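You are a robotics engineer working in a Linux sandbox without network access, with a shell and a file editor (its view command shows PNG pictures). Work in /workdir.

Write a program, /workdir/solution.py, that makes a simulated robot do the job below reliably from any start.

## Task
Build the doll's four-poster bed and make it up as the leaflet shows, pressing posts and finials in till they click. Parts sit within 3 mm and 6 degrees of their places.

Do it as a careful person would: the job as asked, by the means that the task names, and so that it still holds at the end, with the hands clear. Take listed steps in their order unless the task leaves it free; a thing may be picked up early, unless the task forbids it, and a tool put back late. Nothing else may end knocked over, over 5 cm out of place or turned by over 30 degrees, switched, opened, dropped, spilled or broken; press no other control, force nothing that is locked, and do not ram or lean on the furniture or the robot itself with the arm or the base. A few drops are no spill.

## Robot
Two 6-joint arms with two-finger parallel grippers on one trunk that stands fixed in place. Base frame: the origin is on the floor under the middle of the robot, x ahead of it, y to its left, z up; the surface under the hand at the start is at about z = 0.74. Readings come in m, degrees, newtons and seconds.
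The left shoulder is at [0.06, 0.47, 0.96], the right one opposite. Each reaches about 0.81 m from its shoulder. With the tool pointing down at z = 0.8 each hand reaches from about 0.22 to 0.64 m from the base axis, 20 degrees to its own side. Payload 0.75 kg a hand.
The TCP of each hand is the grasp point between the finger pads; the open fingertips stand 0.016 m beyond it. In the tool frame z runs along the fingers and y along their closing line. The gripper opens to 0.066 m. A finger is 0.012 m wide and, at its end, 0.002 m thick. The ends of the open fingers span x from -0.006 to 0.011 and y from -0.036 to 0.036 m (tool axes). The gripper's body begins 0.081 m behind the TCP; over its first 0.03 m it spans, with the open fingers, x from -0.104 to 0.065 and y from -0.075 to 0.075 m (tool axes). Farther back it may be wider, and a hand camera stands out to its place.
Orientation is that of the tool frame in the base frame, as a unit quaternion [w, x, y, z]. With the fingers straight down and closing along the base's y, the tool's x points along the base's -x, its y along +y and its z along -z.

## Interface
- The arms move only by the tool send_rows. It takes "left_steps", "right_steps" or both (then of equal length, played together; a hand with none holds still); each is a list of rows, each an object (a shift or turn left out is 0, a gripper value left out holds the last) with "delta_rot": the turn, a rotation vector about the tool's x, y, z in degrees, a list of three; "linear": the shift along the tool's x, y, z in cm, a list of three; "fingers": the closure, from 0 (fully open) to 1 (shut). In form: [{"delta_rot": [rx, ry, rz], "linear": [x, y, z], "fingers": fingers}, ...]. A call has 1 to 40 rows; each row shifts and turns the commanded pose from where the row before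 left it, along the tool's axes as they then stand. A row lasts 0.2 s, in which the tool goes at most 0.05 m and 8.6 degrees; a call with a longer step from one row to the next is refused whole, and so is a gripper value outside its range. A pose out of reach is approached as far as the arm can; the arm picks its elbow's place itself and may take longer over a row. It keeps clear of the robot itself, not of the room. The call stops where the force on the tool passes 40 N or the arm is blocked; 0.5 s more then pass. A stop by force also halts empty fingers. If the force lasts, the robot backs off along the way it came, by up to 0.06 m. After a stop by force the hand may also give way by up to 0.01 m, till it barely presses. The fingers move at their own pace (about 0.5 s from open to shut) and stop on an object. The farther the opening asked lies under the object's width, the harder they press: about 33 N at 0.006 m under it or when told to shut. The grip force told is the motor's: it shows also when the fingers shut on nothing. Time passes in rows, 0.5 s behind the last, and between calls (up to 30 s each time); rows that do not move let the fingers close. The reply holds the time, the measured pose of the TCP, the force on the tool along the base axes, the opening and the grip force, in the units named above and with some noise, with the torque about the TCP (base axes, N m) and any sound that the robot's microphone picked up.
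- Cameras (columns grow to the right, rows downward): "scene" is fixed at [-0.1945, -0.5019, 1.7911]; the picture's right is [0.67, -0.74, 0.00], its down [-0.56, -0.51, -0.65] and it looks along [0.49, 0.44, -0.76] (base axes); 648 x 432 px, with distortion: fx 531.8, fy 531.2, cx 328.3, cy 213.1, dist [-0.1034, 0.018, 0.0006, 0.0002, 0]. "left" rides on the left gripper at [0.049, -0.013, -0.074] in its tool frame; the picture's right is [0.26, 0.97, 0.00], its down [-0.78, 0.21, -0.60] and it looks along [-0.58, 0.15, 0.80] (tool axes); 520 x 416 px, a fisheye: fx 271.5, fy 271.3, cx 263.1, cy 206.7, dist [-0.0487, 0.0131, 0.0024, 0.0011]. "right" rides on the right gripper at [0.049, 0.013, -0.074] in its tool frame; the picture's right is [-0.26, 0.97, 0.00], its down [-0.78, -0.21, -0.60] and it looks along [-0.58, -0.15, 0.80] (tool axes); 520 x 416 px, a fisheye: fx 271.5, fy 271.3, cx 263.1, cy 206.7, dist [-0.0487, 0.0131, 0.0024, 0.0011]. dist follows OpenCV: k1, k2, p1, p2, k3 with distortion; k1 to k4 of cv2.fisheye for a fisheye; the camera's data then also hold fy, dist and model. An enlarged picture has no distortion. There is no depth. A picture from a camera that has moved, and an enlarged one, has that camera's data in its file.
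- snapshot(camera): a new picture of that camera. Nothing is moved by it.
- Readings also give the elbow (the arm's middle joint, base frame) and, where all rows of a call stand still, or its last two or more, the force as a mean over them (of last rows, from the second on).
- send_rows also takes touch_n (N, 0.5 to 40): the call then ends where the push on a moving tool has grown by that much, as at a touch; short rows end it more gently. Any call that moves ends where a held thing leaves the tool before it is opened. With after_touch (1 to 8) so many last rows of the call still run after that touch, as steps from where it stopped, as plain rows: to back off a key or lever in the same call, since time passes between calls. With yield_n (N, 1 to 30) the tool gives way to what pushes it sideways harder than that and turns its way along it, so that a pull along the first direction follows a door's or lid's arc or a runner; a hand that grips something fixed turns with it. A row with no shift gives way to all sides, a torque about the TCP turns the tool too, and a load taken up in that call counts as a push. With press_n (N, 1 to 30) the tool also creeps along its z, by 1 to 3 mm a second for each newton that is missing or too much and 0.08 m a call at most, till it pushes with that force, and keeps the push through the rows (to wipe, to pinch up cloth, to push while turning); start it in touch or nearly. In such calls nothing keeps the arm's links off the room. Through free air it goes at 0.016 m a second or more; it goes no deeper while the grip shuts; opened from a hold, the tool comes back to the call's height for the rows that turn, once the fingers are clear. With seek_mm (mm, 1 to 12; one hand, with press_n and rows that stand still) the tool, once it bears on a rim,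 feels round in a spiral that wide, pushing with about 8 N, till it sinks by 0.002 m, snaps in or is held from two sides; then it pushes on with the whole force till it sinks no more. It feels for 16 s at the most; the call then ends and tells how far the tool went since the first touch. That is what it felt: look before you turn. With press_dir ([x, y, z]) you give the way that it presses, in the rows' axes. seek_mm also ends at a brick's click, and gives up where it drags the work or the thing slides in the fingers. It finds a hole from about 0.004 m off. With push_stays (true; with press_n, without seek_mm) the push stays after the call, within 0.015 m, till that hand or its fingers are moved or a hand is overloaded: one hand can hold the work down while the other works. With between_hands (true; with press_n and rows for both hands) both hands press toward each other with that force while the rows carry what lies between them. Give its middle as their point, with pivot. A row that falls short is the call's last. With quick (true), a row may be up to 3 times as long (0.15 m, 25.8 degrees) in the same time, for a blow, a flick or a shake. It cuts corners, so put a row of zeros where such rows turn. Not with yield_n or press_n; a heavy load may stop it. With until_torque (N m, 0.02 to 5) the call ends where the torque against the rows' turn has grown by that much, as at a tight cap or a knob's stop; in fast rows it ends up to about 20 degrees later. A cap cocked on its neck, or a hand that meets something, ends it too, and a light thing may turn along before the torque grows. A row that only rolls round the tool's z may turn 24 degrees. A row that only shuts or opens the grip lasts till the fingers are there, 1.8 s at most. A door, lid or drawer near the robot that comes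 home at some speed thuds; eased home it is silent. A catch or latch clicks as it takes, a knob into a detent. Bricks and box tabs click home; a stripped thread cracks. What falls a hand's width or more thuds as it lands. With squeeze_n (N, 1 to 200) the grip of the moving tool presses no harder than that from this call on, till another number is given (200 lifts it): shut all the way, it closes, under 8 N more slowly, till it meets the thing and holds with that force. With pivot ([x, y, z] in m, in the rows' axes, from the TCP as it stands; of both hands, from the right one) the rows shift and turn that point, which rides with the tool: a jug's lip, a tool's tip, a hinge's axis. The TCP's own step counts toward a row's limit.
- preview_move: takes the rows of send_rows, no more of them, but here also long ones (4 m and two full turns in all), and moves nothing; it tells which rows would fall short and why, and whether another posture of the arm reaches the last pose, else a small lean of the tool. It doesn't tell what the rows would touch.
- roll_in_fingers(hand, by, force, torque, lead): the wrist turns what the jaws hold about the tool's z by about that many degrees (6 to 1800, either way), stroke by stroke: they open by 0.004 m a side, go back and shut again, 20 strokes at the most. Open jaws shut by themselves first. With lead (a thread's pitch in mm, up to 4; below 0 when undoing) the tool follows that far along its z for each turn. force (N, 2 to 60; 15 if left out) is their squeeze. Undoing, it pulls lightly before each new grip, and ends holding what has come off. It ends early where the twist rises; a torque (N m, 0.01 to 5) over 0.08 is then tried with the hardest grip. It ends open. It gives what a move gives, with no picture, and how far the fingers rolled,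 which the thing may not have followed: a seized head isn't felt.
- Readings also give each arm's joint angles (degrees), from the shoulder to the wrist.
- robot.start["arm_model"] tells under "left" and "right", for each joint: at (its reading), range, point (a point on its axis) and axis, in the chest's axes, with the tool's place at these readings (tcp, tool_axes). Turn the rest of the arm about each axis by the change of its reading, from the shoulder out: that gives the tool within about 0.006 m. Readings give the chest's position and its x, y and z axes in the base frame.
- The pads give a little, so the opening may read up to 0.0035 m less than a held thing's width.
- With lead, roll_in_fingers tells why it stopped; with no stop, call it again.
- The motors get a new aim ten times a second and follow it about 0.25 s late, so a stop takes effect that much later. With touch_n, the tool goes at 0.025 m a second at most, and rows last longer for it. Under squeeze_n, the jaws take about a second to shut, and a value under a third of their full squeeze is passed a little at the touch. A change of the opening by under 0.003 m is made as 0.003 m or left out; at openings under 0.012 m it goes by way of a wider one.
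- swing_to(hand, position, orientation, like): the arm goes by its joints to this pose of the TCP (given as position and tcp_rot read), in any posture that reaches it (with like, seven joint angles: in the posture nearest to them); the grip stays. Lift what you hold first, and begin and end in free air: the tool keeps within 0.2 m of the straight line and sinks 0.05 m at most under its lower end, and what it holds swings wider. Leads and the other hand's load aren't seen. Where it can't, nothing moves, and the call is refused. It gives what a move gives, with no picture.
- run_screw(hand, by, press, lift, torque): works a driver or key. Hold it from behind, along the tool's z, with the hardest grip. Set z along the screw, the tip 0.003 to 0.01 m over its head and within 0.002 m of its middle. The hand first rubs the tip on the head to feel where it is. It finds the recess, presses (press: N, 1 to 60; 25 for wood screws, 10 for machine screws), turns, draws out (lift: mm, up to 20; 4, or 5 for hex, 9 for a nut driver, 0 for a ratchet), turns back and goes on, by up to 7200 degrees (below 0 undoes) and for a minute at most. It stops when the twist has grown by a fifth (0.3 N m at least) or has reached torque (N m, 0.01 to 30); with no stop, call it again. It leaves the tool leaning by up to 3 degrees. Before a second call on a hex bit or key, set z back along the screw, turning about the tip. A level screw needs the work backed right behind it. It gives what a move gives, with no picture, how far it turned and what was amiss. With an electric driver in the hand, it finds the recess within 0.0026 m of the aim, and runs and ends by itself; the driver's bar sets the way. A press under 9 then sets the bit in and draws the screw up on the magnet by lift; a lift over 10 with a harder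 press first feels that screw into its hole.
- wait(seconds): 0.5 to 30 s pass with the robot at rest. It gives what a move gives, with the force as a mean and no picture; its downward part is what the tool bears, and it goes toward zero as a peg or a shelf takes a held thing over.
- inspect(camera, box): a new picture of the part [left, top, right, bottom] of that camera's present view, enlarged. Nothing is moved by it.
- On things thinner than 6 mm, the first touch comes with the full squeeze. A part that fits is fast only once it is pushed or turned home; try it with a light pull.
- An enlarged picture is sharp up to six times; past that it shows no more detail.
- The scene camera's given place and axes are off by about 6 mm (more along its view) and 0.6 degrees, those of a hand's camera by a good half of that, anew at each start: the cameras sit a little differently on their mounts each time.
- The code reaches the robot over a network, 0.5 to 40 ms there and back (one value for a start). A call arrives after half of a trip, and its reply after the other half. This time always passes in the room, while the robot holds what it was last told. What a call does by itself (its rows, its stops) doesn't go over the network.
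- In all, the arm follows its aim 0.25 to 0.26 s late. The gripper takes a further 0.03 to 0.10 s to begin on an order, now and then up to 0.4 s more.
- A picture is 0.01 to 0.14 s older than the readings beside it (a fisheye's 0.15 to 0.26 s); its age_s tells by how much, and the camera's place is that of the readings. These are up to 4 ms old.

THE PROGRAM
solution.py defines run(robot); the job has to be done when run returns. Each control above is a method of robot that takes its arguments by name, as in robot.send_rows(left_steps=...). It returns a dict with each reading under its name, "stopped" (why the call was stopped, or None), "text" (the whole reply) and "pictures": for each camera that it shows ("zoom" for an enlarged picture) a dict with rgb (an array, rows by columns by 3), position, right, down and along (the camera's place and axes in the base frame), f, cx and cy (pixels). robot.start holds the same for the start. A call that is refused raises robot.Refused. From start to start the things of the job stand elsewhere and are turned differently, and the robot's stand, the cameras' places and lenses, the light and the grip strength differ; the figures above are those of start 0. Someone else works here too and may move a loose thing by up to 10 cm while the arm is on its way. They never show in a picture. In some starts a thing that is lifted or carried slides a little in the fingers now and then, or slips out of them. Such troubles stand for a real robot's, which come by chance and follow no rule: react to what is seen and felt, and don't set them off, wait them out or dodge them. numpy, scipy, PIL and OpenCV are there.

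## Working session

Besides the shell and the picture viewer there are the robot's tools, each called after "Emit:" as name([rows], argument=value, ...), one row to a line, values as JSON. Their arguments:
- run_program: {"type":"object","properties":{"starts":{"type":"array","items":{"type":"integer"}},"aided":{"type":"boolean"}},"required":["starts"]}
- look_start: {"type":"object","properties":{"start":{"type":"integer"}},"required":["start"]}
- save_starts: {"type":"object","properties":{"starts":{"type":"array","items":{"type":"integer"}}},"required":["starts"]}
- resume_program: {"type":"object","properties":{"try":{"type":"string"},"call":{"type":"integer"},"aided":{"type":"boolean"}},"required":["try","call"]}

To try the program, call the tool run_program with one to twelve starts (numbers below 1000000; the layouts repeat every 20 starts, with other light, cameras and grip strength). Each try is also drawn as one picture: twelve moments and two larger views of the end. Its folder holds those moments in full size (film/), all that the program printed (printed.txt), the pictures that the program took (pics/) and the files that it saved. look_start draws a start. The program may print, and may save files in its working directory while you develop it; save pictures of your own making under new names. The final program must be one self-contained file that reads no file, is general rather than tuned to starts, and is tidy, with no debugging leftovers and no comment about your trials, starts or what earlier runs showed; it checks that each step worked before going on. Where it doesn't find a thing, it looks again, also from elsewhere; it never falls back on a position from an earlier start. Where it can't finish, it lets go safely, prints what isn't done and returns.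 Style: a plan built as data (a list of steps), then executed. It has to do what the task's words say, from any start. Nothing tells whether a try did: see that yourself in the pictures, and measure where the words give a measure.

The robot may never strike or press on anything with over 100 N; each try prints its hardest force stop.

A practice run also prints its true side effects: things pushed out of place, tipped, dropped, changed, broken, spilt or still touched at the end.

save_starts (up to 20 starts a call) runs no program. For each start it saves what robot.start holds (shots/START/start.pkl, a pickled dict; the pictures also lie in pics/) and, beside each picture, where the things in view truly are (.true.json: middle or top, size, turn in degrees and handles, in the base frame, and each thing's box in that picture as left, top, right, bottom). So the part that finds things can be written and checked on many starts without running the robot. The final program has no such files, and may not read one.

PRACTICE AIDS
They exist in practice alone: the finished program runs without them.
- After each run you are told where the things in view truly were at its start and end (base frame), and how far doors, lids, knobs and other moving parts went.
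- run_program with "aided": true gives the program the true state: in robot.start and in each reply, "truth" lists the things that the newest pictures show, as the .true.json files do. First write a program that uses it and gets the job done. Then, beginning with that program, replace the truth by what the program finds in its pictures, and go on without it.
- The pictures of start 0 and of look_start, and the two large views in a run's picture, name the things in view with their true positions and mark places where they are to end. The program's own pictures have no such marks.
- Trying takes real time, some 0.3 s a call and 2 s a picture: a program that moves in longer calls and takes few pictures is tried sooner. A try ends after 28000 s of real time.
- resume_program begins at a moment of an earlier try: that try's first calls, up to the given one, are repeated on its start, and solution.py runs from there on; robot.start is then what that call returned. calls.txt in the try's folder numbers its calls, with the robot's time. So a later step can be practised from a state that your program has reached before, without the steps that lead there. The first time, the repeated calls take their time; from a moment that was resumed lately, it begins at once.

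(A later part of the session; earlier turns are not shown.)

```bash
cd /workdir; cat src/a_math.py src/b_solid.py src/c_model.py
```

```text
import collections
import contextlib
import copy
import functools
import heapq
import itertools

import cv2
import numpy as np
from scipy import ndimage
from scipy.linalg import block_diag
from scipy.spatial import ConvexHull
from scipy.spatial.transform import Rotation

# ---------------------------------------------------------------- frames
MM = 1e-3
X, Y, Z = np.eye(3)


def unit(v):
    v = np.asarray(v, float)
    return v / np.maximum(np.linalg.norm(v, axis=-1, keepdims=True), 1e-12)


def norm(v):
    return np.linalg.norm(v, axis=-1)


def turn(axis, degrees):
    return Rotation.from_rotvec(unit(axis) * np.radians(degrees)).as_matrix()


def rotvec(R):
    return Rotation.from_matrix(R[:3, :3]).as_rotvec()


def frame(p=(0, 0, 0), R=np.eye(3)):
    T = np.eye(4)
    T[:3, :3], T[:3, 3] = R, p
    return T


def inv(T):
    return frame(-T[:3, :3].T @ T[:3, 3], T[:3, :3].T)


def apply(T, P):
    return np.asarray(P) @ T[:3, :3].T + T[:3, 3]


def shifted(T, d):
    return frame(T[:3, 3] + d, T[:3, :3])


def nudged(T, d):
    """T shifted by d[:3] and turned about its own origin by d[3:], both in the outer axes."""
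    return frame(T[:3, 3] + d[:3], Rotation.from_rotvec(d[3:]).as_matrix() @ T[:3, :3])


def gap(A, B):
    """The nudge that takes A to B."""
    return np.r_[B[:3, 3] - A[:3, 3], rotvec(B[:3, :3] @ A[:3, :3].T)]


def between(a, b):
    """The least rotation that takes direction a to direction b."""
    c = np.cross(a, b)
    return turn(c, np.degrees(np.arctan2(norm(c), np.dot(a, b))))


def angle(a, b):
    return np.degrees(np.arccos(np.clip(np.dot(unit(a), unit(b)), -1, 1)))


def thinned(points, spacing):
    return points[np.unique(np.round(points / spacing), axis=0, return_index=True)[1]]


def spread(mm, degrees):
    """The covariance of a pose, from its spread along and about the three axes."""
    return np.diag(np.r_[np.broadcast_to(mm, 3) * MM, np.radians(np.broadcast_to(degrees, 3))] ** 2)


# ---------------------------------------------------------------- solids and bodies
class Solid:
    """A convex piece of one material, given by its corner points in mm."""

    def __init__(self, points, material):
        self.material = material
        self.points = np.asarray(points, float) * MM
        hull = ConvexHull(self.points)
        planes = hull.equations
        self.planes = planes[np.unique(planes.round(6) + 0.0, axis=0, return_index=True)[1]]
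        face, corner = np.nonzero(hull.neighbors > np.arange(len(planes))[:, None])
        sides = np.stack([planes[face, :3], planes[hull.neighbors[face, corner], :3]], 1)
        ends = np.stack([hull.simplices[face, (corner + 1) % 3], hull.simplices[face, (corner + 2) % 3]], 1)
        real = (sides[:, 0] * sides[:, 1]).sum(1) < 0.9999
        self.ends, self.sides = self.points[ends[real]], sides[real]
        self.centre = (self.points.min(0) + self.points.max(0)) / 2
        self.half, self.radius = self.points.max(0) - self.centre, norm(self.points - self.centre).max()

    def wire(self):
        """Points along the edges."""
        return thinned(np.concatenate([np.linspace(a, b, int(norm(b - a) / 0.003) + 2) for a, b in self.ends]), 1.5 * MM)

    def heights(self, points):
        """How far each point lies outside each face."""
        return points @ self.planes[:, :3].T + self.planes[:, 3]

    def hit(self, origin, rays):
        """Where rays from origin enter the solid (inf if they miss), and the normal there."""
        slope = rays @ self.planes[:, :3].T
        slope[np.abs(slope) < 1e-9] = 1e-9
        t = -(self.planes[:, :3] @ origin + self.planes[:, 3]) / slope
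        enter = np.where(slope < 0, t, -np.inf)
        face = enter.argmax(1)
        t_in = enter[np.arange(len(rays)), face]
        inside = (t_in < np.where(slope > 0, t, np.inf).min(1)) & (t_in > 0)
        return np.where(inside, t_in, np.inf), self.planes[face, :3]


def box(x, y, z, material):
    return Solid(list(itertools.product(x, y, z)), material)


def about(middle, half):
    return middle - half, middle + half


def ring(radius, z, at=(0, 0), n=24):
    a = np.arange(n) * 2 * np.pi / n
    return np.c_[at[0] + radius * np.cos(a), at[1] + radius * np.sin(a), np.full(n, z)]


def bore(at, z, radius):
    """The dark mouth of a round hole."""
    return Solid(np.r_[ring(radius, z, at), ring(radius, z + 0.02, at)], "hole")


def turned(material, *pieces):
    """A body of revolution about z, from convex pieces of its (z, radius) outline."""
    return [Solid(np.concatenate([ring(r, z) for z, r in piece]), material) for piece in pieces]


def cushion(size, corner, edge, material, side_material=None):
    """A box with rounded upright corners and rounded upper and lower edges; its sides may be of other stuff."""
    def layers(*degrees):
        points = []
        for a, b in itertools.product(np.radians(np.arange(0, 91, 22.5)), np.radians(degrees)):
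            r = corner - edge + edge * np.cos(b)
            z = edge * (1 + np.sin(b)) + (size[2] - 2 * edge) * (b > 0)
            points += [[u * (size[0] / 2 - corner + r * np.cos(a)), v * (size[1] / 2 - corner + r * np.sin(a)), z]
                       for u in (-1, 1) for v in (-1, 1)]
        return points

    if side_material:
        return [Solid(layers(30, 60, 90), material), Solid(layers(-90, -60, -30, 0, 1e-6, 30), side_material)]
    return [Solid(layers(-90, -60, -30, 0, 1e-6, 30, 60, 90), material)]


class Body:
    """Solids that move together. `local` is their pose on the parent, or on the board if there is none."""

    def __init__(self, solids=(), local=np.eye(4), parent=None):
        self.solids, self.local, self.parent = solids, local, parent

    @property
    def pose(self):
        return self.parent.pose @ self.local if self.parent else self.local

    def rides_on(self, other):
        return self is other or bool(self.parent and self.parent.rides_on(other))


def cast(bodies, origin, rays):
    """For each ray: the distance to the first solid, its material and normal, and its body's number."""
    depth, normal = np.full(len(rays), np.inf), np.zeros((len(rays), 3))
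    material, owner = np.full(len(rays), "", "U10"), np.full(len(rays), -1)
    for number, body in enumerate(bodies):
        R = body.pose[:3, :3]
        o, d = apply(inv(body.pose), origin), rays @ R
        centres = np.array([s.centre for s in body.solids]) - o
        radii = np.array([s.radius for s in body.solids])
        near = (centres ** 2).sum(1)[:, None] - (centres @ d.T) ** 2 < radii[:, None] ** 2
        for solid, row in zip(body.solids, near):
            i = np.flatnonzero(row)
            if len(i):
                t, n = solid.hit(o, d[i])
                first = t < depth[i]
                i = i[first]
                depth[i], normal[i], material[i], owner[i] = t[first], n[first] @ R.T, solid.material, number
    return depth, material, normal, owner


class Obstacles:
    """Bodies as they stand now, made ready for testing others against them."""

    def __init__(self, bodies):
        self.pieces = [(solid, pose) for body in bodies for pose in [body.pose] for solid in body.solids if solid.material != "hole"]
        poses = np.array([pose for _, pose in self.pieces]).reshape(-1, 4, 4)
        centres, halves = (np.reshape([getattr(solid, name) for solid, _ in self.pieces], (-1, 3, 1)) for name in ("centre", "half"))
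        self.centres = (poses[:, :3, :3] @ centres)[..., 0] + poses[:, :3, 3]
        self.halves = (np.abs(poses[:, :3, :3]) @ halves)[..., 0]

    def clearance(self, bodies, enough, least=-np.inf):
        """How far the bodies keep from these, up to `enough`; the search ends once it is under `least`."""
        other, result = Obstacles(bodies), enough
        apart = (np.abs(other.centres[:, None] - self.centres) - other.halves[:, None] - self.halves).max(-1)
        for i, j in sorted(zip(*np.nonzero(apart < enough)), key=apart.__getitem__):
            (a, A), (b, B) = other.pieces[i], self.pieces[j]
            D = inv(B) @ A
            if b.heights(apply(D, a.points)).min(0).max() < result > a.heights(apply(inv(D), b.points)).min(0).max():
                result = min(result, b.heights(apply(D, a.wire)).max(1).min(), a.heights(apply(inv(D), b.wire)).max(1).min())
                if result < least:
                    break
        return result

    def clear(self, bodies, margin):
        return self.clearance(bodies, margin, margin) >= margin


# ---------------------------------------------------------------- the kit, in mm
# The board's frame: origin in the middle of the mat's top, x away from the robot, z up.
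SIDES = (-1, 1)
TABLE_Z, FLOOR_Z, DECK_Z, SLOT_Z, FRAME_Z = -9.0, 17.6, 39.0, 49.2, 50.0
BOARD_HALF = np.array([160, 390]) * MM
BED_X = 75.0
SOCKETS = [(BED_X + 36 * a, 68.0 * b) for a in (1, -1) for b in SIDES]
POST_HOLDERS = [(95.0, -165.0 - 58 * k) for k in range(4)]
FINIAL_STANDS = [(-115.0, a * y) for a in SIDES for y in (275.0, 330.0)]
PANEL_HOLDERS = {"headboard": (-110.0, 185.0), "footboard": (-110.0, -185.0)}


def board_solids():
    solids = [box((-160, 160), (-390, 390), (TABLE_Z, -0.01), "pine"), box((-160, 160), (-390, 390), (-0.01, 0), "mat")]
    for x, y in PANEL_HOLDERS.values():
        solids.append(box(about(x, 8.2), about(y, 33.8), (0, 13), "pine"))
    for x, y in FINIAL_STANDS:
        solids += [box(about(x, 9.6), about(y, 9.6), (0, 8), "pine"), bore((x, y), 8, 3.7)]
    for x, y in POST_HOLDERS:
        solids += [box(about(x, 10.5), about(y, 10.5), (0, 11.6), "pine"), bore((x, y), 11.6, 4.3)]
    return solids


def bed_solids():
    """The bed's frame on its plate, which stands loose on the mat; it starts out with its origin on the board's."""
    solids = [box((-25, 133), (-105, 105), (0, FLOOR_Z), "pine"), box(about(BED_X, 29.5), (-61, 61), (36.9, DECK_Z), "pine")]
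    for x, y in SOCKETS:
        solids += [box(about(x, 6.95), about(y, 6.95), (FLOOR_Z, FRAME_Z), "mahogany"), bore((x, y), FRAME_Z, 4.26)]
    for a in SIDES:
        solids += [box(about(BED_X, 29.05), about(68 * a, 6.95), (34.4, SLOT_Z), "mahogany"),
                   box(about(BED_X, 27.65), about(68 * a, 2.4), (SLOT_Z, SLOT_Z + 0.02), "hole"),
                   box(about(BED_X + 32.25 * a, 2.75), (-61.05, 61.05), (36.9, 47.2), "mahogany"),
                   box(about(BED_X, 32), about(54.8 * a, 3.3), (FLOOR_Z, 36.9), "mahogany")]
    return solids


def surround_solids():
    """The table, its brink, over which a thing may stick out, and the room that the leaflet takes up."""
    leaflet = [(x, y, z) for x, z in [(180, TABLE_Z), (390, 260), (390, TABLE_Z)] for y in (-270, 270)]
    return [box((-184, 420), (-600, 600), (-50, TABLE_Z), "table"), box((-215, -184), (-600, 600), (-50, TABLE_Z), "brink"),
            Solid(leaflet, "")]


GROUND = Obstacles([Body(board_solids()[:2] + surround_solids()[:1])])


def robot_solids():
    """The robot's own deck, with room to spare, in its base frame."""
    return [box((-400, 184), (-700, 700), (500, 848), "")]


def trundle_solids():
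    nose = [(x, a * y, z) for x, y, top in [(36.4, 49.2, 16.2), (41, 45.6, 13.6)] for a in SIDES for z in (0, top)]
    solids = [box((-27, -23.7), (-52, 52), (0.5, 17.5), "mahogany"), box((-23.7, -21.2), (-46.3, 46.3), (0, 16.2), "pine"),
              box((-21.2, 36.4), (-46.3, 46.3), (0, 1.8), "pine"), Solid(nose, "pine"),
              *(box((-23.7, 36.4), about(47.75 * a, 1.45), (0, 16.2), "pine") for a in SIDES)]
    for piece in ([(-41, 3.6), (-39.6, 5), (-35, 5), (-33, 2.3)], [(-33, 2.3), (-27, 2.3)]):
        solids.append(Solid(np.concatenate([ring(r, x) for x, r in piece])[:, [2, 0, 1]] + [0, 0, 9.3], "brass"))
    return solids


def panel_solids(height, arch):
    outline = [(-1, 0), (1, 0)] + [(a, height - arch * a * a) for a in np.linspace(-1, 1, 9)]
    return [Solid([(x, 26.8 * a, z) for x in (-2, 2) for a, z in outline], "panel")]


def quilt_solids():
    patches = [((-10.25, 10.25), (30.75, 40.6)), ((10.25, 20.5), (20.5, 30.75)), ((-20.5, -10.25), (20.5, 30.75)),
               ((20.5, 27.6), (10.25, 20.5)), ((-27.6, -20.5), (10.25, 20.5))]
    return [*cushion((56, 82, 9), 9, 3.3, "patchwork"),
            *(box(x, a * np.array(y), (3, 9.02), "rose") for x, y in patches for a in SIDES)]


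def canopy_solids():
    solids = [box((-34.1, 34.1), (-2.9, 2.9), (0.5, 16.9), "mahogany")]
    for a in SIDES:
        solids += [box(about(36 * a, 1.9), (-61.55, 61.55), (0.5, 16), "mahogany"),
                   box((-29.55, 29.55), about(68 * a, 1.9), (0.5, 16), "mahogany")]
        for b in SIDES:
            solids += [box(about(36 * a, 6.45), about(68 * b, 6.45), (0, 17), "mahogany"),
                       bore((36 * a, 68 * b), 17, 3.62)]
    return solids


SHAPES = {
    "bed": bed_solids(),
    "trundle": trundle_solids(),
    "headboard": panel_solids(56, 6.7),
    "footboard": panel_solids(34, 6.2),
    "mattress": cushion((56.4, 119.2, 18.2), 10, 2, "ticking", "band"),
    "pillow": cushion((44, 26, 12), 8, 3, "linen"),
    "quilt": quilt_solids(),
    "canopy": canopy_solids(),
    "post": turned("mahogany", [(0, 2.5), (2.5, 3.7), (11.5, 3.7)], [(11.5, 6.3), (17, 6.3), (19.5, 4.1)],
                   [(19.5, 4.1), (29, 5.9), (37, 5.9), (45.5, 4)], [(45.5, 4), (48.5, 5.8), (51.5, 5.8), (54.5, 4.4)],
                   [(54.5, 4.4), (64, 5.3), (82, 5.2), (102, 3.9)], [(102, 3.9), (105.5, 6), (109.5, 6)],
                   [(109.5, 2.9), (115, 2.9), (117.5, 1.5)]),
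    "finial": turned("brass", [(0, 1.7), (2.3, 3), (7.2, 3)], [(7.2, 5.4), (9.2, 5.4), (11, 3.4)],
                     [(11, 3.4), (13.3, 5.9), (20.5, 5.9), (24, 3.7), (26.3, 0.7)]),
}

FLAT, ON_ITS_SIDE, ON_ITS_FACE = np.eye(4), frame(6 * MM * Z, turn(Y, 90)), frame(2 * MM * Z, turn(Y, 90))
ROUND = ("post", "finial")
Kind = collections.namedtuple("Kind", "rests spins yaw_period yaw_step lopsided")
KINDS = {
    "trundle": Kind([FLAT], [0], 360, 12, False),
    "canopy": Kind([FLAT], [0, 180], 180, 6, False),
    "quilt": Kind([FLAT], [0, 180], 180, 12, False),
    "mattress": Kind([FLAT], [0, 180], 180, 9, False),
    "pillow": Kind([FLAT], [0, 180], 180, 15, False),
    "finial": Kind([ON_ITS_SIDE], [0, -12, 12], 360, 30, True),
    "post": Kind([ON_ITS_SIDE], [0, -12, 12], 360, 8, True),
    "headboard": Kind([ON_ITS_FACE], [0, 180], 360, 12, True),
    "footboard": Kind([ON_ITS_FACE], [0, 180], 360, 12, True),
}
```

```bash
cd /workdir; cat src/d_vision.py src/e_kin.py; cat dev/rec.py dev/x4.py dev/build.sh
```

```text
# ---------------------------------------------------------------- pictures
# Mean and spread of log(R/G), log(G/B) and log brightness of each material, taken against the mat's.
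COLOURS = {
    "mat": ((0.0, 0.0, -0.05), (0.04, 0.045, 0.3)),
    "table": ((0.09, 0.09, 0.4), (0.05, 0.06, 0.3)),
    "pine": ((0.30, 0.50, -0.15), (0.07, 0.13, 0.5)),
    "mahogany": ((0.56, 0.45, -0.8), (0.13, 0.17, 0.5)),
    "panel": ((0.52, 0.3, -0.7), (0.14, 0.3, 0.5)),
    "hole": ((0.45, 0.4, -1.8), (0.25, 0.3, 0.55)),
    "brass": ((0.32, 1.0, -0.5), (0.11, 0.33, 0.6)),
    "black": ((0.08, 0.08, -1.5), (0.11, 0.13, 0.5)),
    "ticking": ((0.04, 0.04, 0.2), (0.07, 0.07, 0.35)),
    "band": ((0.0, 0.0, -0.3), (0.14, 0.15, 0.6)),
    "linen": ((0.09, 0.07, 0.45), (0.05, 0.06, 0.25)),
    "patchwork": ((0.08, 0.1, 0.35), (0.11, 0.08, 0.3)),
    "rose": ((0.58, -0.03, 0.1), (0.11, 0.08, 0.35)),
}


def tones(rgb):
    logs = np.log(np.asarray(rgb, np.float32) + 6)
    return np.stack([logs[..., 0] - logs[..., 1], logs[..., 1] - logs[..., 2], logs.mean(-1)], -1)


def likeness(tone, material, shade=0):
    """From 0 to 1: how much a tone looks like the material, which may lie in so deep a shade."""
    mean, spread = COLOURS[material]
    off = tone - mean
    dimmed = np.clip(-off[..., 2:], 0, shade)
    return 1 / (1 + ((((off + dimmed * Z) / spread / (1 + 0.6 * dimmed)) ** 2).sum(-1) / 7) ** 3)


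class View:
    """A picture. Its camera's pose on the board is that of the body `camera`."""

    def __init__(self, picture, camera):
        self.camera = camera
        self.rgb = cv2.GaussianBlur(picture["rgb"].astype(np.float32), (0, 0), 0.7)
        self.size = np.array(self.rgb.shape[1::-1])
        self.f = np.array([picture["f"], picture.get("fy", picture["f"])])
        self.c = np.array([picture["cx"], picture["cy"]])
        self.lens = [*picture["dist"][::-1], 1] if picture.get("model") == "fisheye" else None
        self.mat, self.blinds = None, []

    def reduced(self, factor):
        view = copy.copy(self)
        view.size = np.round(self.size * min(factor, 1)).astype(int)
        view.rgb = cv2.resize(self.rgb, view.size.tolist(), interpolation=cv2.INTER_AREA)
        view.f, view.c = self.f * view.size / self.size, (self.c + 0.5) * view.size / self.size - 0.5
        return view

    def held_still(self, blinds=()):
        """The same picture, with its camera and these bodies, which hide part of it, fixed as they are known now."""
        view = copy.copy(self)
        view.camera, view.blinds = Body(local=self.camera.pose), [Body(body.solids, body.pose) for body in blinds]
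        return view

    @property
    def origin(self):
        return self.camera.pose[:3, 3]

    def project(self, points):
        C = apply(inv(self.camera.pose), points)
        if self.lens is None:
            return C[..., :2] / np.maximum(C[..., 2:], 1e-4) * self.f + self.c
        off = np.minimum(np.arctan2(norm(C[..., :2]), C[..., 2]), 1.5)
        return unit(C[..., :2]) * (off * np.polyval(self.lens, off * off))[..., None] * self.f + self.c

    def rays(self, pixels):
        x = (pixels - self.c) / self.f
        off = np.arctan(norm(x))
        for _ in range(0 if self.lens is None else 6):
            off = norm(x) / np.polyval(self.lens, off * off)
        return np.c_[unit(x) * np.sin(off)[:, None], np.cos(off)] @ self.camera.pose[:3, :3].T

    def shows(self, pixels, margin=4):
        inside = (pixels > margin).all(-1) & (pixels < self.size - 1 - margin).all(-1)
        return inside if self.lens is None else inside & (norm(pixels - self.c) < self.f[0] - margin)

    def colour(self, pixels):
        pixels = pixels.astype(np.float32)
        return cv2.remap(self.rgb, pixels[..., 0], pixels[..., 1], cv2.INTER_LINEAR, borderMode=cv2.BORDER_REPLICATE)

    def tone(self, pixels):
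        return tones(self.colour(pixels)) - self.mat

    def balance(self, bodies, known=None):
        """Take the mat's tone from the picture; `known` is its tone in this camera's earlier ones."""
        grid = np.stack(np.meshgrid(*[np.linspace(5, s - 6, 48) for s in self.size]), -1).reshape(-1, 2)
        grid = grid[self.shows(grid)]
        tone = tones(self.colour(grid[None])[0])
        material = cast(bodies, self.origin, self.rays(grid))[1]
        if known is None:
            greys = tone[(material == "mat") & (tone[:, 2] > 4) & (norm(tone[:, :2]) < 0.25)]
            if len(greys) >= 20:
                bluest = greys[np.argsort(greys[:, :2].sum(1))[:len(greys) // 2]]
                self.mat = np.median(bluest, 0)
            return
        levels = []
        for name, offset in (("mat", 0), ("pine", -0.05)):
            mean, spread = COLOURS[name]
            fits = (material == name) & (norm((tone - known - mean)[:, :2] / spread[:2]) < 1.5) & (tone[:, 2] > 3.9)
            levels = np.r_[levels, tone[fits, 2] - offset]
        self.mat = np.r_[known[:2], np.median(levels) if len(levels) >= 20 else known[2]]


def outline(view, bodies, fitted, spacing):
    """Points on the edges of the fitted bodies that this view should show, and what lies on their two sides."""
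    origin, found = view.origin, []
    for number, body in enumerate(bodies):
        if body not in fitted:
            continue
        local = apply(inv(body.pose), origin)
        for solid in body.solids:
            facing = np.einsum("esk,ek->es", solid.sides, local - solid.ends[:, 0]) > 0
            crease = facing.all(1) & ((solid.sides[:, 0] * solid.sides[:, 1]).sum(1) < 0.5)
            ends = apply(body.pose, solid.ends[(facing[:, 0] != facing[:, 1]) | crease])
            along = ends[:, 1] - ends[:, 0]
            sight = ends.mean(1) - origin
            counts = norm(np.cross(along, unit(sight))) / norm(sight) * view.f[0] / spacing + 1e-9
            marks = np.arange(0.5, counts.sum())
            i = np.searchsorted(np.cumsum(counts), marks)
            share = (np.cumsum(counts)[i] - marks) / counts[i]
            found.append(np.c_[ends[i, 1] - share[:, None] * along[i], unit(along[i]), np.full(len(i), number)])
    found = np.concatenate(found)
    found = found[view.shows(view.project(found[:, :3]), 6)]
    points, pixels = found[:, :3], view.project(found[:, :3])
    normals = unit(view.project(points + 1e-4 * found[:, 3:6]) - pixels)[:, ::-1] * [1, -1]
    probes = np.concatenate([pixels + k * normals for k in (-2, 2, -0.1, 0.1)])
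    depth, material, face, _ = (a.reshape(4, len(points), *a.shape[1:]) for a in cast(bodies + view.blinds, origin, view.rays(probes)))
    beyond = depth[2:] - norm(points - origin)
    good = (beyond.min(0) > -2 * MM) & (np.abs(beyond).min(0) < 2 * MM) & (material[:2] == material[2:]).all(0)
    for a, b in ((0, 1), (2, 3)):
        good &= (material[a] != material[b]) | ((face[a] * face[b]).sum(1) < 0.5)
    return points[good], pixels[good], normals[good], material[:2, good], found[good, 6].astype(int)


def find_edges(view, pixels, normals, materials, reach):
    """How far along its normal each edge lies in the picture, and how sure that is (0 to 1)."""
    steps = np.arange(-reach - 2.5, reach + 2.6, 0.5)
    line = pixels[:, None] + steps[:, None] * normals[:, None]
    along = (normals[:, ::-1] * [1, -1])[:, None]
    profile = np.mean([view.colour(line + k * along) for k in (-1.5, 0, 1.5)], 0)
    slope = norm(profile[:, 2:] - profile[:, :-2])
    tone = tones(profile) - view.mat
    match = np.ones((2, *tone.shape[:2]))
    for side, name in itertools.product((0, 1), set(materials.ravel()) & set(COLOURS)):
        rows = materials[side] == name
        match[side, rows] = likeness(tone[rows], name, 0.8)
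    before, after = match[0, :, :-10], match[1, :, 10:]
    plain = np.isin(materials, ("", "mat", "table", "brink"))[:, :, None]
    agree = np.maximum(before, 0.25 * plain[0]) * np.maximum(after, 0.25 * plain[1])
    agree *= view.shows(line[:, 5:-5], 3)
    for side, shift in ((0, slice(None, -10)), (1, slice(10, None))):
        expected = np.isin(materials[side], ("black", "hole", "mahogany", "panel"))[:, None]
        agree *= np.where(expected, 1, 1 - 0.6 * likeness(tone[:, shift], "black"))
    left, middle, right = slope[:, 3:-5], slope[:, 4:-4], slope[:, 5:-3]
    sure = agree * ((middle > left) & (middle >= right)) * middle ** 2 / (middle ** 2 + 60)
    best = (sure * np.sqrt(middle) * np.exp(-(steps[5:-5] / reach) ** 2)).argmax(1)
    a, b, c, sure = (v[np.arange(len(best)), best] for v in (left, middle, right, sure))
    sure = sure * np.where(materials[0] == materials[1], 0.4, 1)
    return steps[5:-5][best] + np.clip(0.25 * (a - c) / np.minimum(a - 2 * b + c, -1e-6), -0.5, 0.5), sure


def fit(views, bodies, fitted, unknowns, reaches):
    """Move the unknown poses till the fitted bodies' edges lie on those in the pictures.

    unknowns maps a body to the covariance of its present pose; reaches are the search widths in
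    degrees, round by round. Gives each unknown's new covariance, and for each fitted body the
    number of its edge points that were found and that were looked for.
    """
    nodes = list(unknowns)
    prior = {node: node.local for node in nodes}
    stiffness = block_diag(*(np.linalg.inv(unknowns[node]) for node in nodes))
    for width in np.radians(reaches):
        found = [np.zeros((0, len(stiffness) + 4))]
        for view in (view.reduced(7 / (width * view.f[0])) for view in views):
            reach = max(width * view.f[0], 2.5)
            points, pixels, normals, materials, owner = outline(view, bodies, fitted, 4)
            if not len(points):
                continue
            offset, sure = find_edges(view, pixels, normals, materials, reach)
            push = np.stack([((view.project(points + 1e-5 * e) - pixels) * normals).sum(1) for e in np.eye(3)], 1) * 1e5
            columns = [offset, sure, owner, np.full(len(points), reach)]
            for node in nodes:
                moves = np.array([body.rides_on(node) for body in bodies])[owner] - 1.0 * view.camera.rides_on(node)
                axes = node.parent.pose[:3, :3] if node.parent else np.eye(3)
                columns.append(moves[:, None] * np.c_[push @ axes, np.cross(points - node.pose[:3, 3], push) @ axes])
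            found.append(np.column_stack(columns))
        found = np.concatenate(found)
        (offsets, weights, owners, reach), rows = found[:, :4].T, found[:, 4:]
        pull = stiffness @ np.concatenate([gap(node.local, prior[node]) for node in nodes])
        step = np.zeros(len(pull))
        for share in np.geomspace(0.7, 0.2, 5):
            scale = np.maximum(share * reach, 0.7)
            weight = weights / (1 + ((offsets - rows @ step) / scale) ** 2) ** 2 / (1 + scale ** 2) / 2
            information = rows.T @ (rows * weight[:, None]) + stiffness
            step = np.linalg.solve(information, rows.T @ (weight * offsets) + pull)
        for k, node in enumerate(nodes):
            node.local = nudged(node.local, step[6 * k:6 * k + 6])
    hits = (np.abs(offsets - rows @ step) < np.maximum(0.35 * reach, 1.2)) & (weights > 0.12)
    counts = {body: (int(hits[owners == n].sum()), int((owners == n).sum()))
              for n, body in enumerate(bodies) if body in fitted}
    covariance = np.linalg.inv(information)
    return {node: covariance[6 * k:6 * k + 6, 6 * k:6 * k + 6] for k, node in enumerate(nodes)}, counts


# ---------------------------------------------------------------- the arms' geometry
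# Joints: waist, shoulder, elbow, forearm roll, wrist pitch, wrist roll; in radians, about z or y of the link before.
# Commands keep within RANGES. Postures are planned some degrees inside LIMITS; the shoulder sags past its command.
HANDS = ("left", "right")
SHOULDERS = {"left": np.array([0.06, 0.47, 0.96]), "right": np.array([0.06, -0.47, 0.96])}
AXES = np.array([Z, Y, Y, Z, Y, Z])
LINKS = np.array([[0, 0, 0], [0.0595, 0, 0.3], [0, 0, 0.2], [0, 0, 0.1], [0, 0, 0.0697], [0, 0, 0.13]])
RANGES = np.radians([[-90, 90], [-65, 69.7], [16, 168], [-165, 165], [6, 124], [-173, 173]])
LIMITS = np.radians([[-85, 85], [-60, 72], [19, 165], [-160, 160], [9, 122], [-170, 170]])
LINK_MASSES = np.array([0, 0.79, 0.32, 0.41, 0.12, 0.71])


def link_frames(hand, q):
    """For each joint, the pose of its link in the base frame; the last is the tool's."""
    frames, p, R = [], SHOULDERS[hand], np.eye(3)
    for axis, link, c, s in zip(AXES, LINKS, np.cos(q), np.sin(q)):
        R = R @ (np.array([[c, 0, s], [0, 1, 0], [-s, 0, c]]) if axis[1] else np.array([[c, -s, 0], [s, c, 0], [0, 0, 1]]))
        frames.append(frame(p, R))
        p = p + R @ link
    return np.array([*frames, frame(p, R)])


def chain(hand, q):
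    """The joints' points and axes, and the tool's pose, in the base frame."""
    frames = link_frames(hand, q)
    return frames[:6, :3, 3], np.einsum("jab,jb->ja", frames[:6, :3, :3], AXES), frames[6]


def tool_pose(hand, q):
    return link_frames(hand, q)[6]


def jacobian(hand, q):
    points, axes, tool = chain(hand, q)
    return np.r_[np.cross(axes, tool[:3, 3] - points).T, axes.T]


def gravity_torques(hand, q):
    points, axes, tool = chain(hand, q)
    ends = np.r_[points[1:], [tool[:3, 3] - 0.04 * tool[:3, 2]]]
    middles = 0.35 * points + 0.65 * ends
    return np.array([axes[j] @ np.cross(LINK_MASSES[j:] @ (middles[j:] - points[j]), -9.81 * Z) for j in range(6)])


def joints_for(hand, T):
    """The joint angles for one tool pose or an array of them; NaN where it is too far."""
    x, y, h = np.moveaxis(T[..., :3, 3] - (LINKS[4, 2] + LINKS[5, 2]) * T[..., :3, 2] - SHOULDERS[hand], -1, 0)
    upper, fore, kink = norm(LINKS[1]), LINKS[2, 2] + LINKS[3, 2], np.arctan2(LINKS[1, 0], LINKS[1, 2])
    cosine = (x * x + y * y + h * h - upper ** 2 - fore ** 2) / (2 * upper * fore)
    waist, fold = np.arctan2(y, x), np.arccos(np.where(np.abs(cosine) > 1, np.nan, cosine))
    lean = np.arctan2(np.hypot(x, y), h) - np.arctan2(fore * np.sin(fold), upper + fore * cosine)
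    c, s, cw, sw = np.cos(lean + fold), np.sin(lean + fold), np.cos(waist), np.sin(waist)
    forearm = np.stack([c * cw, c * sw, -s, -sw, cw, 0 * c, s * cw, s * sw, c], -1).reshape(*np.shape(c), 3, 3)
    W = forearm @ T[..., :3, :3]
    return np.stack([waist, lean - kink, fold + kink, np.arctan2(W[..., 1, 2], W[..., 0, 2]),
                     np.arccos(np.clip(W[..., 2, 2], -1, 1)), np.arctan2(W[..., 2, 1], -W[..., 2, 0])], -1)


def slack(q):
    """How many degrees the joints have left to their limits; below 0 where out of reach."""
    return np.degrees(np.nan_to_num(np.minimum(q - LIMITS[:, 0], LIMITS[:, 1] - q), nan=-1.0).min(-1))


# The hand, in mm of the tool's frame.
TIP, PADS = np.array([3.4, 0, 16]) * MM, np.array([3.2, 0, 12]) * MM
FULL_OPENING = 66 * MM


def camera_mount(hand):
    a = 1 if hand == "left" else -1
    axes = np.c_[[a * 0.256, 0.9666, 0], [-0.776, a * 0.206, -0.597], [-0.577, a * 0.153, 0.802]]
    return frame(np.array([48.8, -a * 13, -74.2]) * MM, Rotation.from_matrix(axes).as_matrix())


def finger_solids(side):
    """A shut finger's tip and its root."""
    sections = [(16, -1.54, 8.34, -0.13, 1.73), (-28, -17.56, 16.92, 4.39, 21.58), (-33, -19.4, 17.9, 4.9, 23.5),
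                (-50, -27, 28, 6.7, 26.3), (-81, -21, 21, 7.5, 28)]
    corners = [[(x, side * y, s[0]) for x in s[1:3] for y in s[3:]] for s in sections]
    return [Solid(np.concatenate(corners[:2]), "black"), Solid(np.concatenate(corners[1:]), "black")]


@functools.cache
def palm_solids(hand):
    """What lies behind the fingers, with some mm to spare: rail, motor, the two cameras."""
    side = -13 if hand == "left" else 13
    mount = [(-36, -112), (-36, -138), (-78, -143), (-119, -121), (-107, -90), (-70, -106)]
    cube = [(20, -94), (50, -100), (71, -82), (60, -66), (38, -79), (20, -84)]
    return [box((-26, 26), (-79, 79), (-104, -77), "black"), box((-41, 35), (-34, 34), (-104, -80), "black"),
            box((-41, 30), (-38, 38), (-215, -104), "black"),
            Solid([(x, y, z) for x, z in mount for y in (-27, 27)], "black"),
            Solid([(x, y, z) for x, z in cube for y in about(side, 14)], "black")]


def hand_figure(hand, T, opening):
    """The bodies of a hand at this pose: two fingers and the palm."""
    return [*(Body(FINGERS[side], T @ frame(side * opening / 2 * Y)) for side in SIDES), Body(palm_solids(hand), T)]


FINGERS = {side: finger_solids(side) for side in SIDES}
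LIMB_SOLIDS = {1: [box((-30, 85), (-52, 52), (-30, 330), "black")], 2: [box((-28, 28), (-42, 42), (-30, 320), "black")]}
# dev only: records every call and reply
import pickle,time
np.set_printoptions(precision=2,suppress=True,linewidth=200)
LOGF=open('log.txt','w') if __import__('os').getcwd()!='/workdir' else None
class Recorder:
    def __init__(s,robot):
        s.robot=robot; s.start=robot.start; s.Refused=robot.Refused; s.f=open('calls.pkl','wb'); s.n=0; s.truth=robot.start.get('truth'); s.time=0; s.last=robot.start
        pickle.dump(('start',{},robot.start),s.f)
    def __getattr__(s,name):
        def call(**k):
            try: r=getattr(s.robot,name)(**k)
            except s.Refused as e: pickle.dump((name,k,str(e)),s.f); s.f.flush(); print('REFUSED',name,e); raise
            s.n+=1; pickle.dump((name,k,r),s.f); s.f.flush()
            if r.get('truth'): s.truth=r['truth']
            if 'time' in r: s.time=r['time']; s.last=r
            extra=[l for l in r['text'].split('\n') if not l.startswith(('time','left_','right_','chest','left joints','right joints'))]
            if extra and name not in('snapshot','inspect'): print(f'  [{s.n} {s.time}]',' | '.join(extra)[:200],file=LOGF)
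            return r
        return call
def fmt(g): return f'{(g[:3]*1e3).round(1)} {np.degrees(g[3:]).round(2)}'
KINDNAME={'bed frame':'bed','linen trundle':'trundle','striped mattress':'mattress','patchwork quilt':'quilt','bed pillow':'pillow','canopy frame':'canopy','brass finial':'finial','bed post':'post','headboard':'headboard','footboard':'footboard'}
DEV={}
def vs_truth(part):
    tr=DEV['robot'].truth or []
    b=[t for t in tr if 'grey' in t['name']]
    if b: DEV['O']=np.array([*b[0]['centre'][:2],.749])
    L=[t for t in tr if KINDNAME.get(t['name'])==part.kind]; R=part.pose[:3,:3]
    s=f"{part.kind}@{(part.centre*1e3).round(1)} yaw{np.degrees(np.arctan2(R[1,0],R[0,0])):.1f} tilt{angle(R[:,2],Z):.1f}"
    if L and 'O' in DEV:
        t=min(L,key=lambda t:norm(np.array(t['centre'])-DEV['O']-part.centre))
        s+=f" (true {((np.array(t['centre'])-DEV['O'])*1e3).round().astype(int)} {t['yaw']+90:.0f} {t['tilt']})"
    return s
def note(*a):
    print(f"[{DEV['robot'].n+DEV.get('n0',0)} {DEV['robot'].time:.0f}]",*(vs_truth(x) if isinstance(x,Part) else (f'{x*1e3:.1f}mm' if abs(x)<.07 else f'{x:.2f}') if isinstance(x,float) else x for x in a),flush=True,file=LOGF)
def dump(R,tag,**extra):
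    n=DEV['robot'].n+DEV.get('n0',0)
    D=dict(n=n,extra=extra,tag=tag,key=[DEV['robot'].last[h+'_position'] for h in HANDS],t=DEV['robot'].time,O=DEV.get('O'),arms=[dict(o=dict(a.offsets.__dict__),l=dict(a.lead.__dict__),cam=a.camera.local,tone=a.mat_tone,aim=a.aim,held=R.parts.index(a.held) if a.held else None,hold=(a.hold,a.hold_opening,a.clicked)) for a in R.arms],
      bed=(R.bed.local,R.bed.doubt),parts=[{k:v for k,v in p.__dict__.items() if k not in('parent','solids','corners','middle')} for p in R.parts],start=DEV['start'])
    pickle.dump(D,open(f'state_{tag}.pkl','wb')); print('DUMP',tag,'call',n,flush=True,file=LOGF)
def begin(robot,cls,state=None):
    robot=DEV['robot']=Recorder(robot); DEV['start']=robot.start
    import glob
    if robot.start['time']==0: DEV['R']=cls(robot); return DEV['R']
    key=[robot.start[h+'_position'] for h in HANDS]
    if not state:
        L=[(norm(np.ravel(pickle.load(open(f,'rb')).get('key',9))-np.ravel(key))+abs(pickle.load(open(f,'rb')).get('t',-9)-robot.start['time']),f) for f in sorted(glob.glob('/workdir/runs/*/state_*.pkl'))[-200:]]
        state=min(L)[1]; print('resuming',state,round(min(L)[0],3))
    D=pickle.load(open(state,'rb')); now=robot.start; DEV['start']=robot.start=D['start']; DEV['n0']=D['n']; DEV['tag']=D.get('tag'); DEV['extra']=D.get('extra')
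    if D['O'] is not None: DEV['O']=D['O']
    R=cls(robot); R.parts=[Part(d['kind']) for d in D['parts']]
    for p,d in zip(R.parts,D['parts']): p.__dict__.update(d); p.parent=R.bed if p.placed else None
    if 'bed' in D: R.bed.local,R.bed.doubt=D['bed']
    DEV['R']=R
    for a,d in zip(R.arms,D['arms']):
        a.offsets.__dict__.update(d['o']); a.lead.__dict__.update(d['l']); a.camera.local=d['cam']; a.mat_tone=d['tone']; a.aim=d['aim']; a.hold,a.hold_opening,a.clicked=d.get('hold',(None,0,False))
        if d['held'] is not None: a.held=R.parts[d['held']]; a.held.parent=a.tool
    R.arms[0].call(robot.wait,seconds=.5)
    return R
def sketch(views,bodies,fitted):
    if 'robot' not in DEV or not DEV.get('draw',True): return
    ims=[]
    for v in views:
        im=v.rgb.astype(np.uint8).copy(); P,u,n,m,o=outline(v,bodies,fitted,7)
        if len(P):
            off,s=find_edges(v,u,n,m,4)
            for j,x in enumerate(u): cv2.circle(im,tuple((x*16).astype(int)),14,(0,255,0) if abs(off[j])<1.6 and s[j]>.12 else (255,0,255),-1,cv2.LINE_AA,4)
        ims.append(cv2.resize(im,(520,520)))
    cv2.imwrite(f"fit_{DEV['robot'].n+DEV.get('n0',0):04d}.jpg",np.hstack(ims)[...,::-1])
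_fit,_best_fit=fit,best_fit
def fit(views,bodies,fitted,unknowns,reaches):
    r=_fit(views,bodies,fitted,unknowns,reaches)
    if len(unknowns)>2: sketch(views,bodies,fitted)
    return r
def best_fit(views,bodies,part,starts,reaches):
    r=_best_fit(views,bodies,part,starts,reaches)
    if reaches!=(1.5,1,.6,.35): sketch(views,[b for b in bodies if b is not part]+[part],[part])
    if __import__('sys')._getframe(1).f_code.co_name=='examine': snap('examine',views,part)
    return r
_vi=View.__init__
def _init(s,p,c): _vi(s,p,c); s.call=DEV['robot'].n if 'robot' in DEV else 0
View.__init__=_init
def snap(tag,views,part):
    R=DEV['R']
    with open('harvest.pkl','ab') as f: pickle.dump(dict(tag=tag,n=DEV['robot'].n,views=[dict(call=v.call,cam=v.camera.pose,mat=v.mat,hand=[a.hand for a in R.arms if a.camera is v.camera]) for v in views],part=R.parts.index(part) if part in R.parts else None,
        parts=[(p.kind,p.pose,p.placed,p.carried) for p in R.parts],bed=R.bed.pose,arms=[(a.hand,a.pose,a.opening) for a in R.arms],truth=DEV['robot'].truth,O=DEV.get('O')),f)
_locate=Room.locate
def _loc(s,views,parts=(),reaches=CLOSELY):
    r=_locate(s,views,parts,reaches); snap(__import__('sys')._getframe(2).f_code.co_name,views,parts[0] if parts else None); return r
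Room.locate=_loc
def force(a): return np.round(DEV['robot'].last[a.hand+'_ft_force'],1)
STOP=int('__STOP__') if '__STOP__'.isdigit() else 99
def run(robot):
    R=begin(robot,Job); T0=time.time()
    if not R.parts:
        R.survey(); dump(R,'survey')
        for p in R.parts[6:]: note('surveyed',float(p.merit),p)
    done=sum(p.placed for p in R.parts)
    for k,step in enumerate(PLAN):
        if done<=k<STOP:
            if not R.do(step):
                print('FAILED',k+1,step.kind); break
            dump(R,f'{k+1:02d}_{step.kind}'); note('real',round(time.time()-T0),'cpu',round(time.process_time()))
    else: print('ALL DONE')
    R.wind_up()
#!/bin/bash
# usage: build.sh [experiment files...]  -> solution.py
cd /workdir
cat src/[a-z]_*.py > solution.py
for f in "$@"; do echo >> solution.py; cat "$f" >> solution.py; done
python3 -m py_compile solution.py && wc -l solution.py
```

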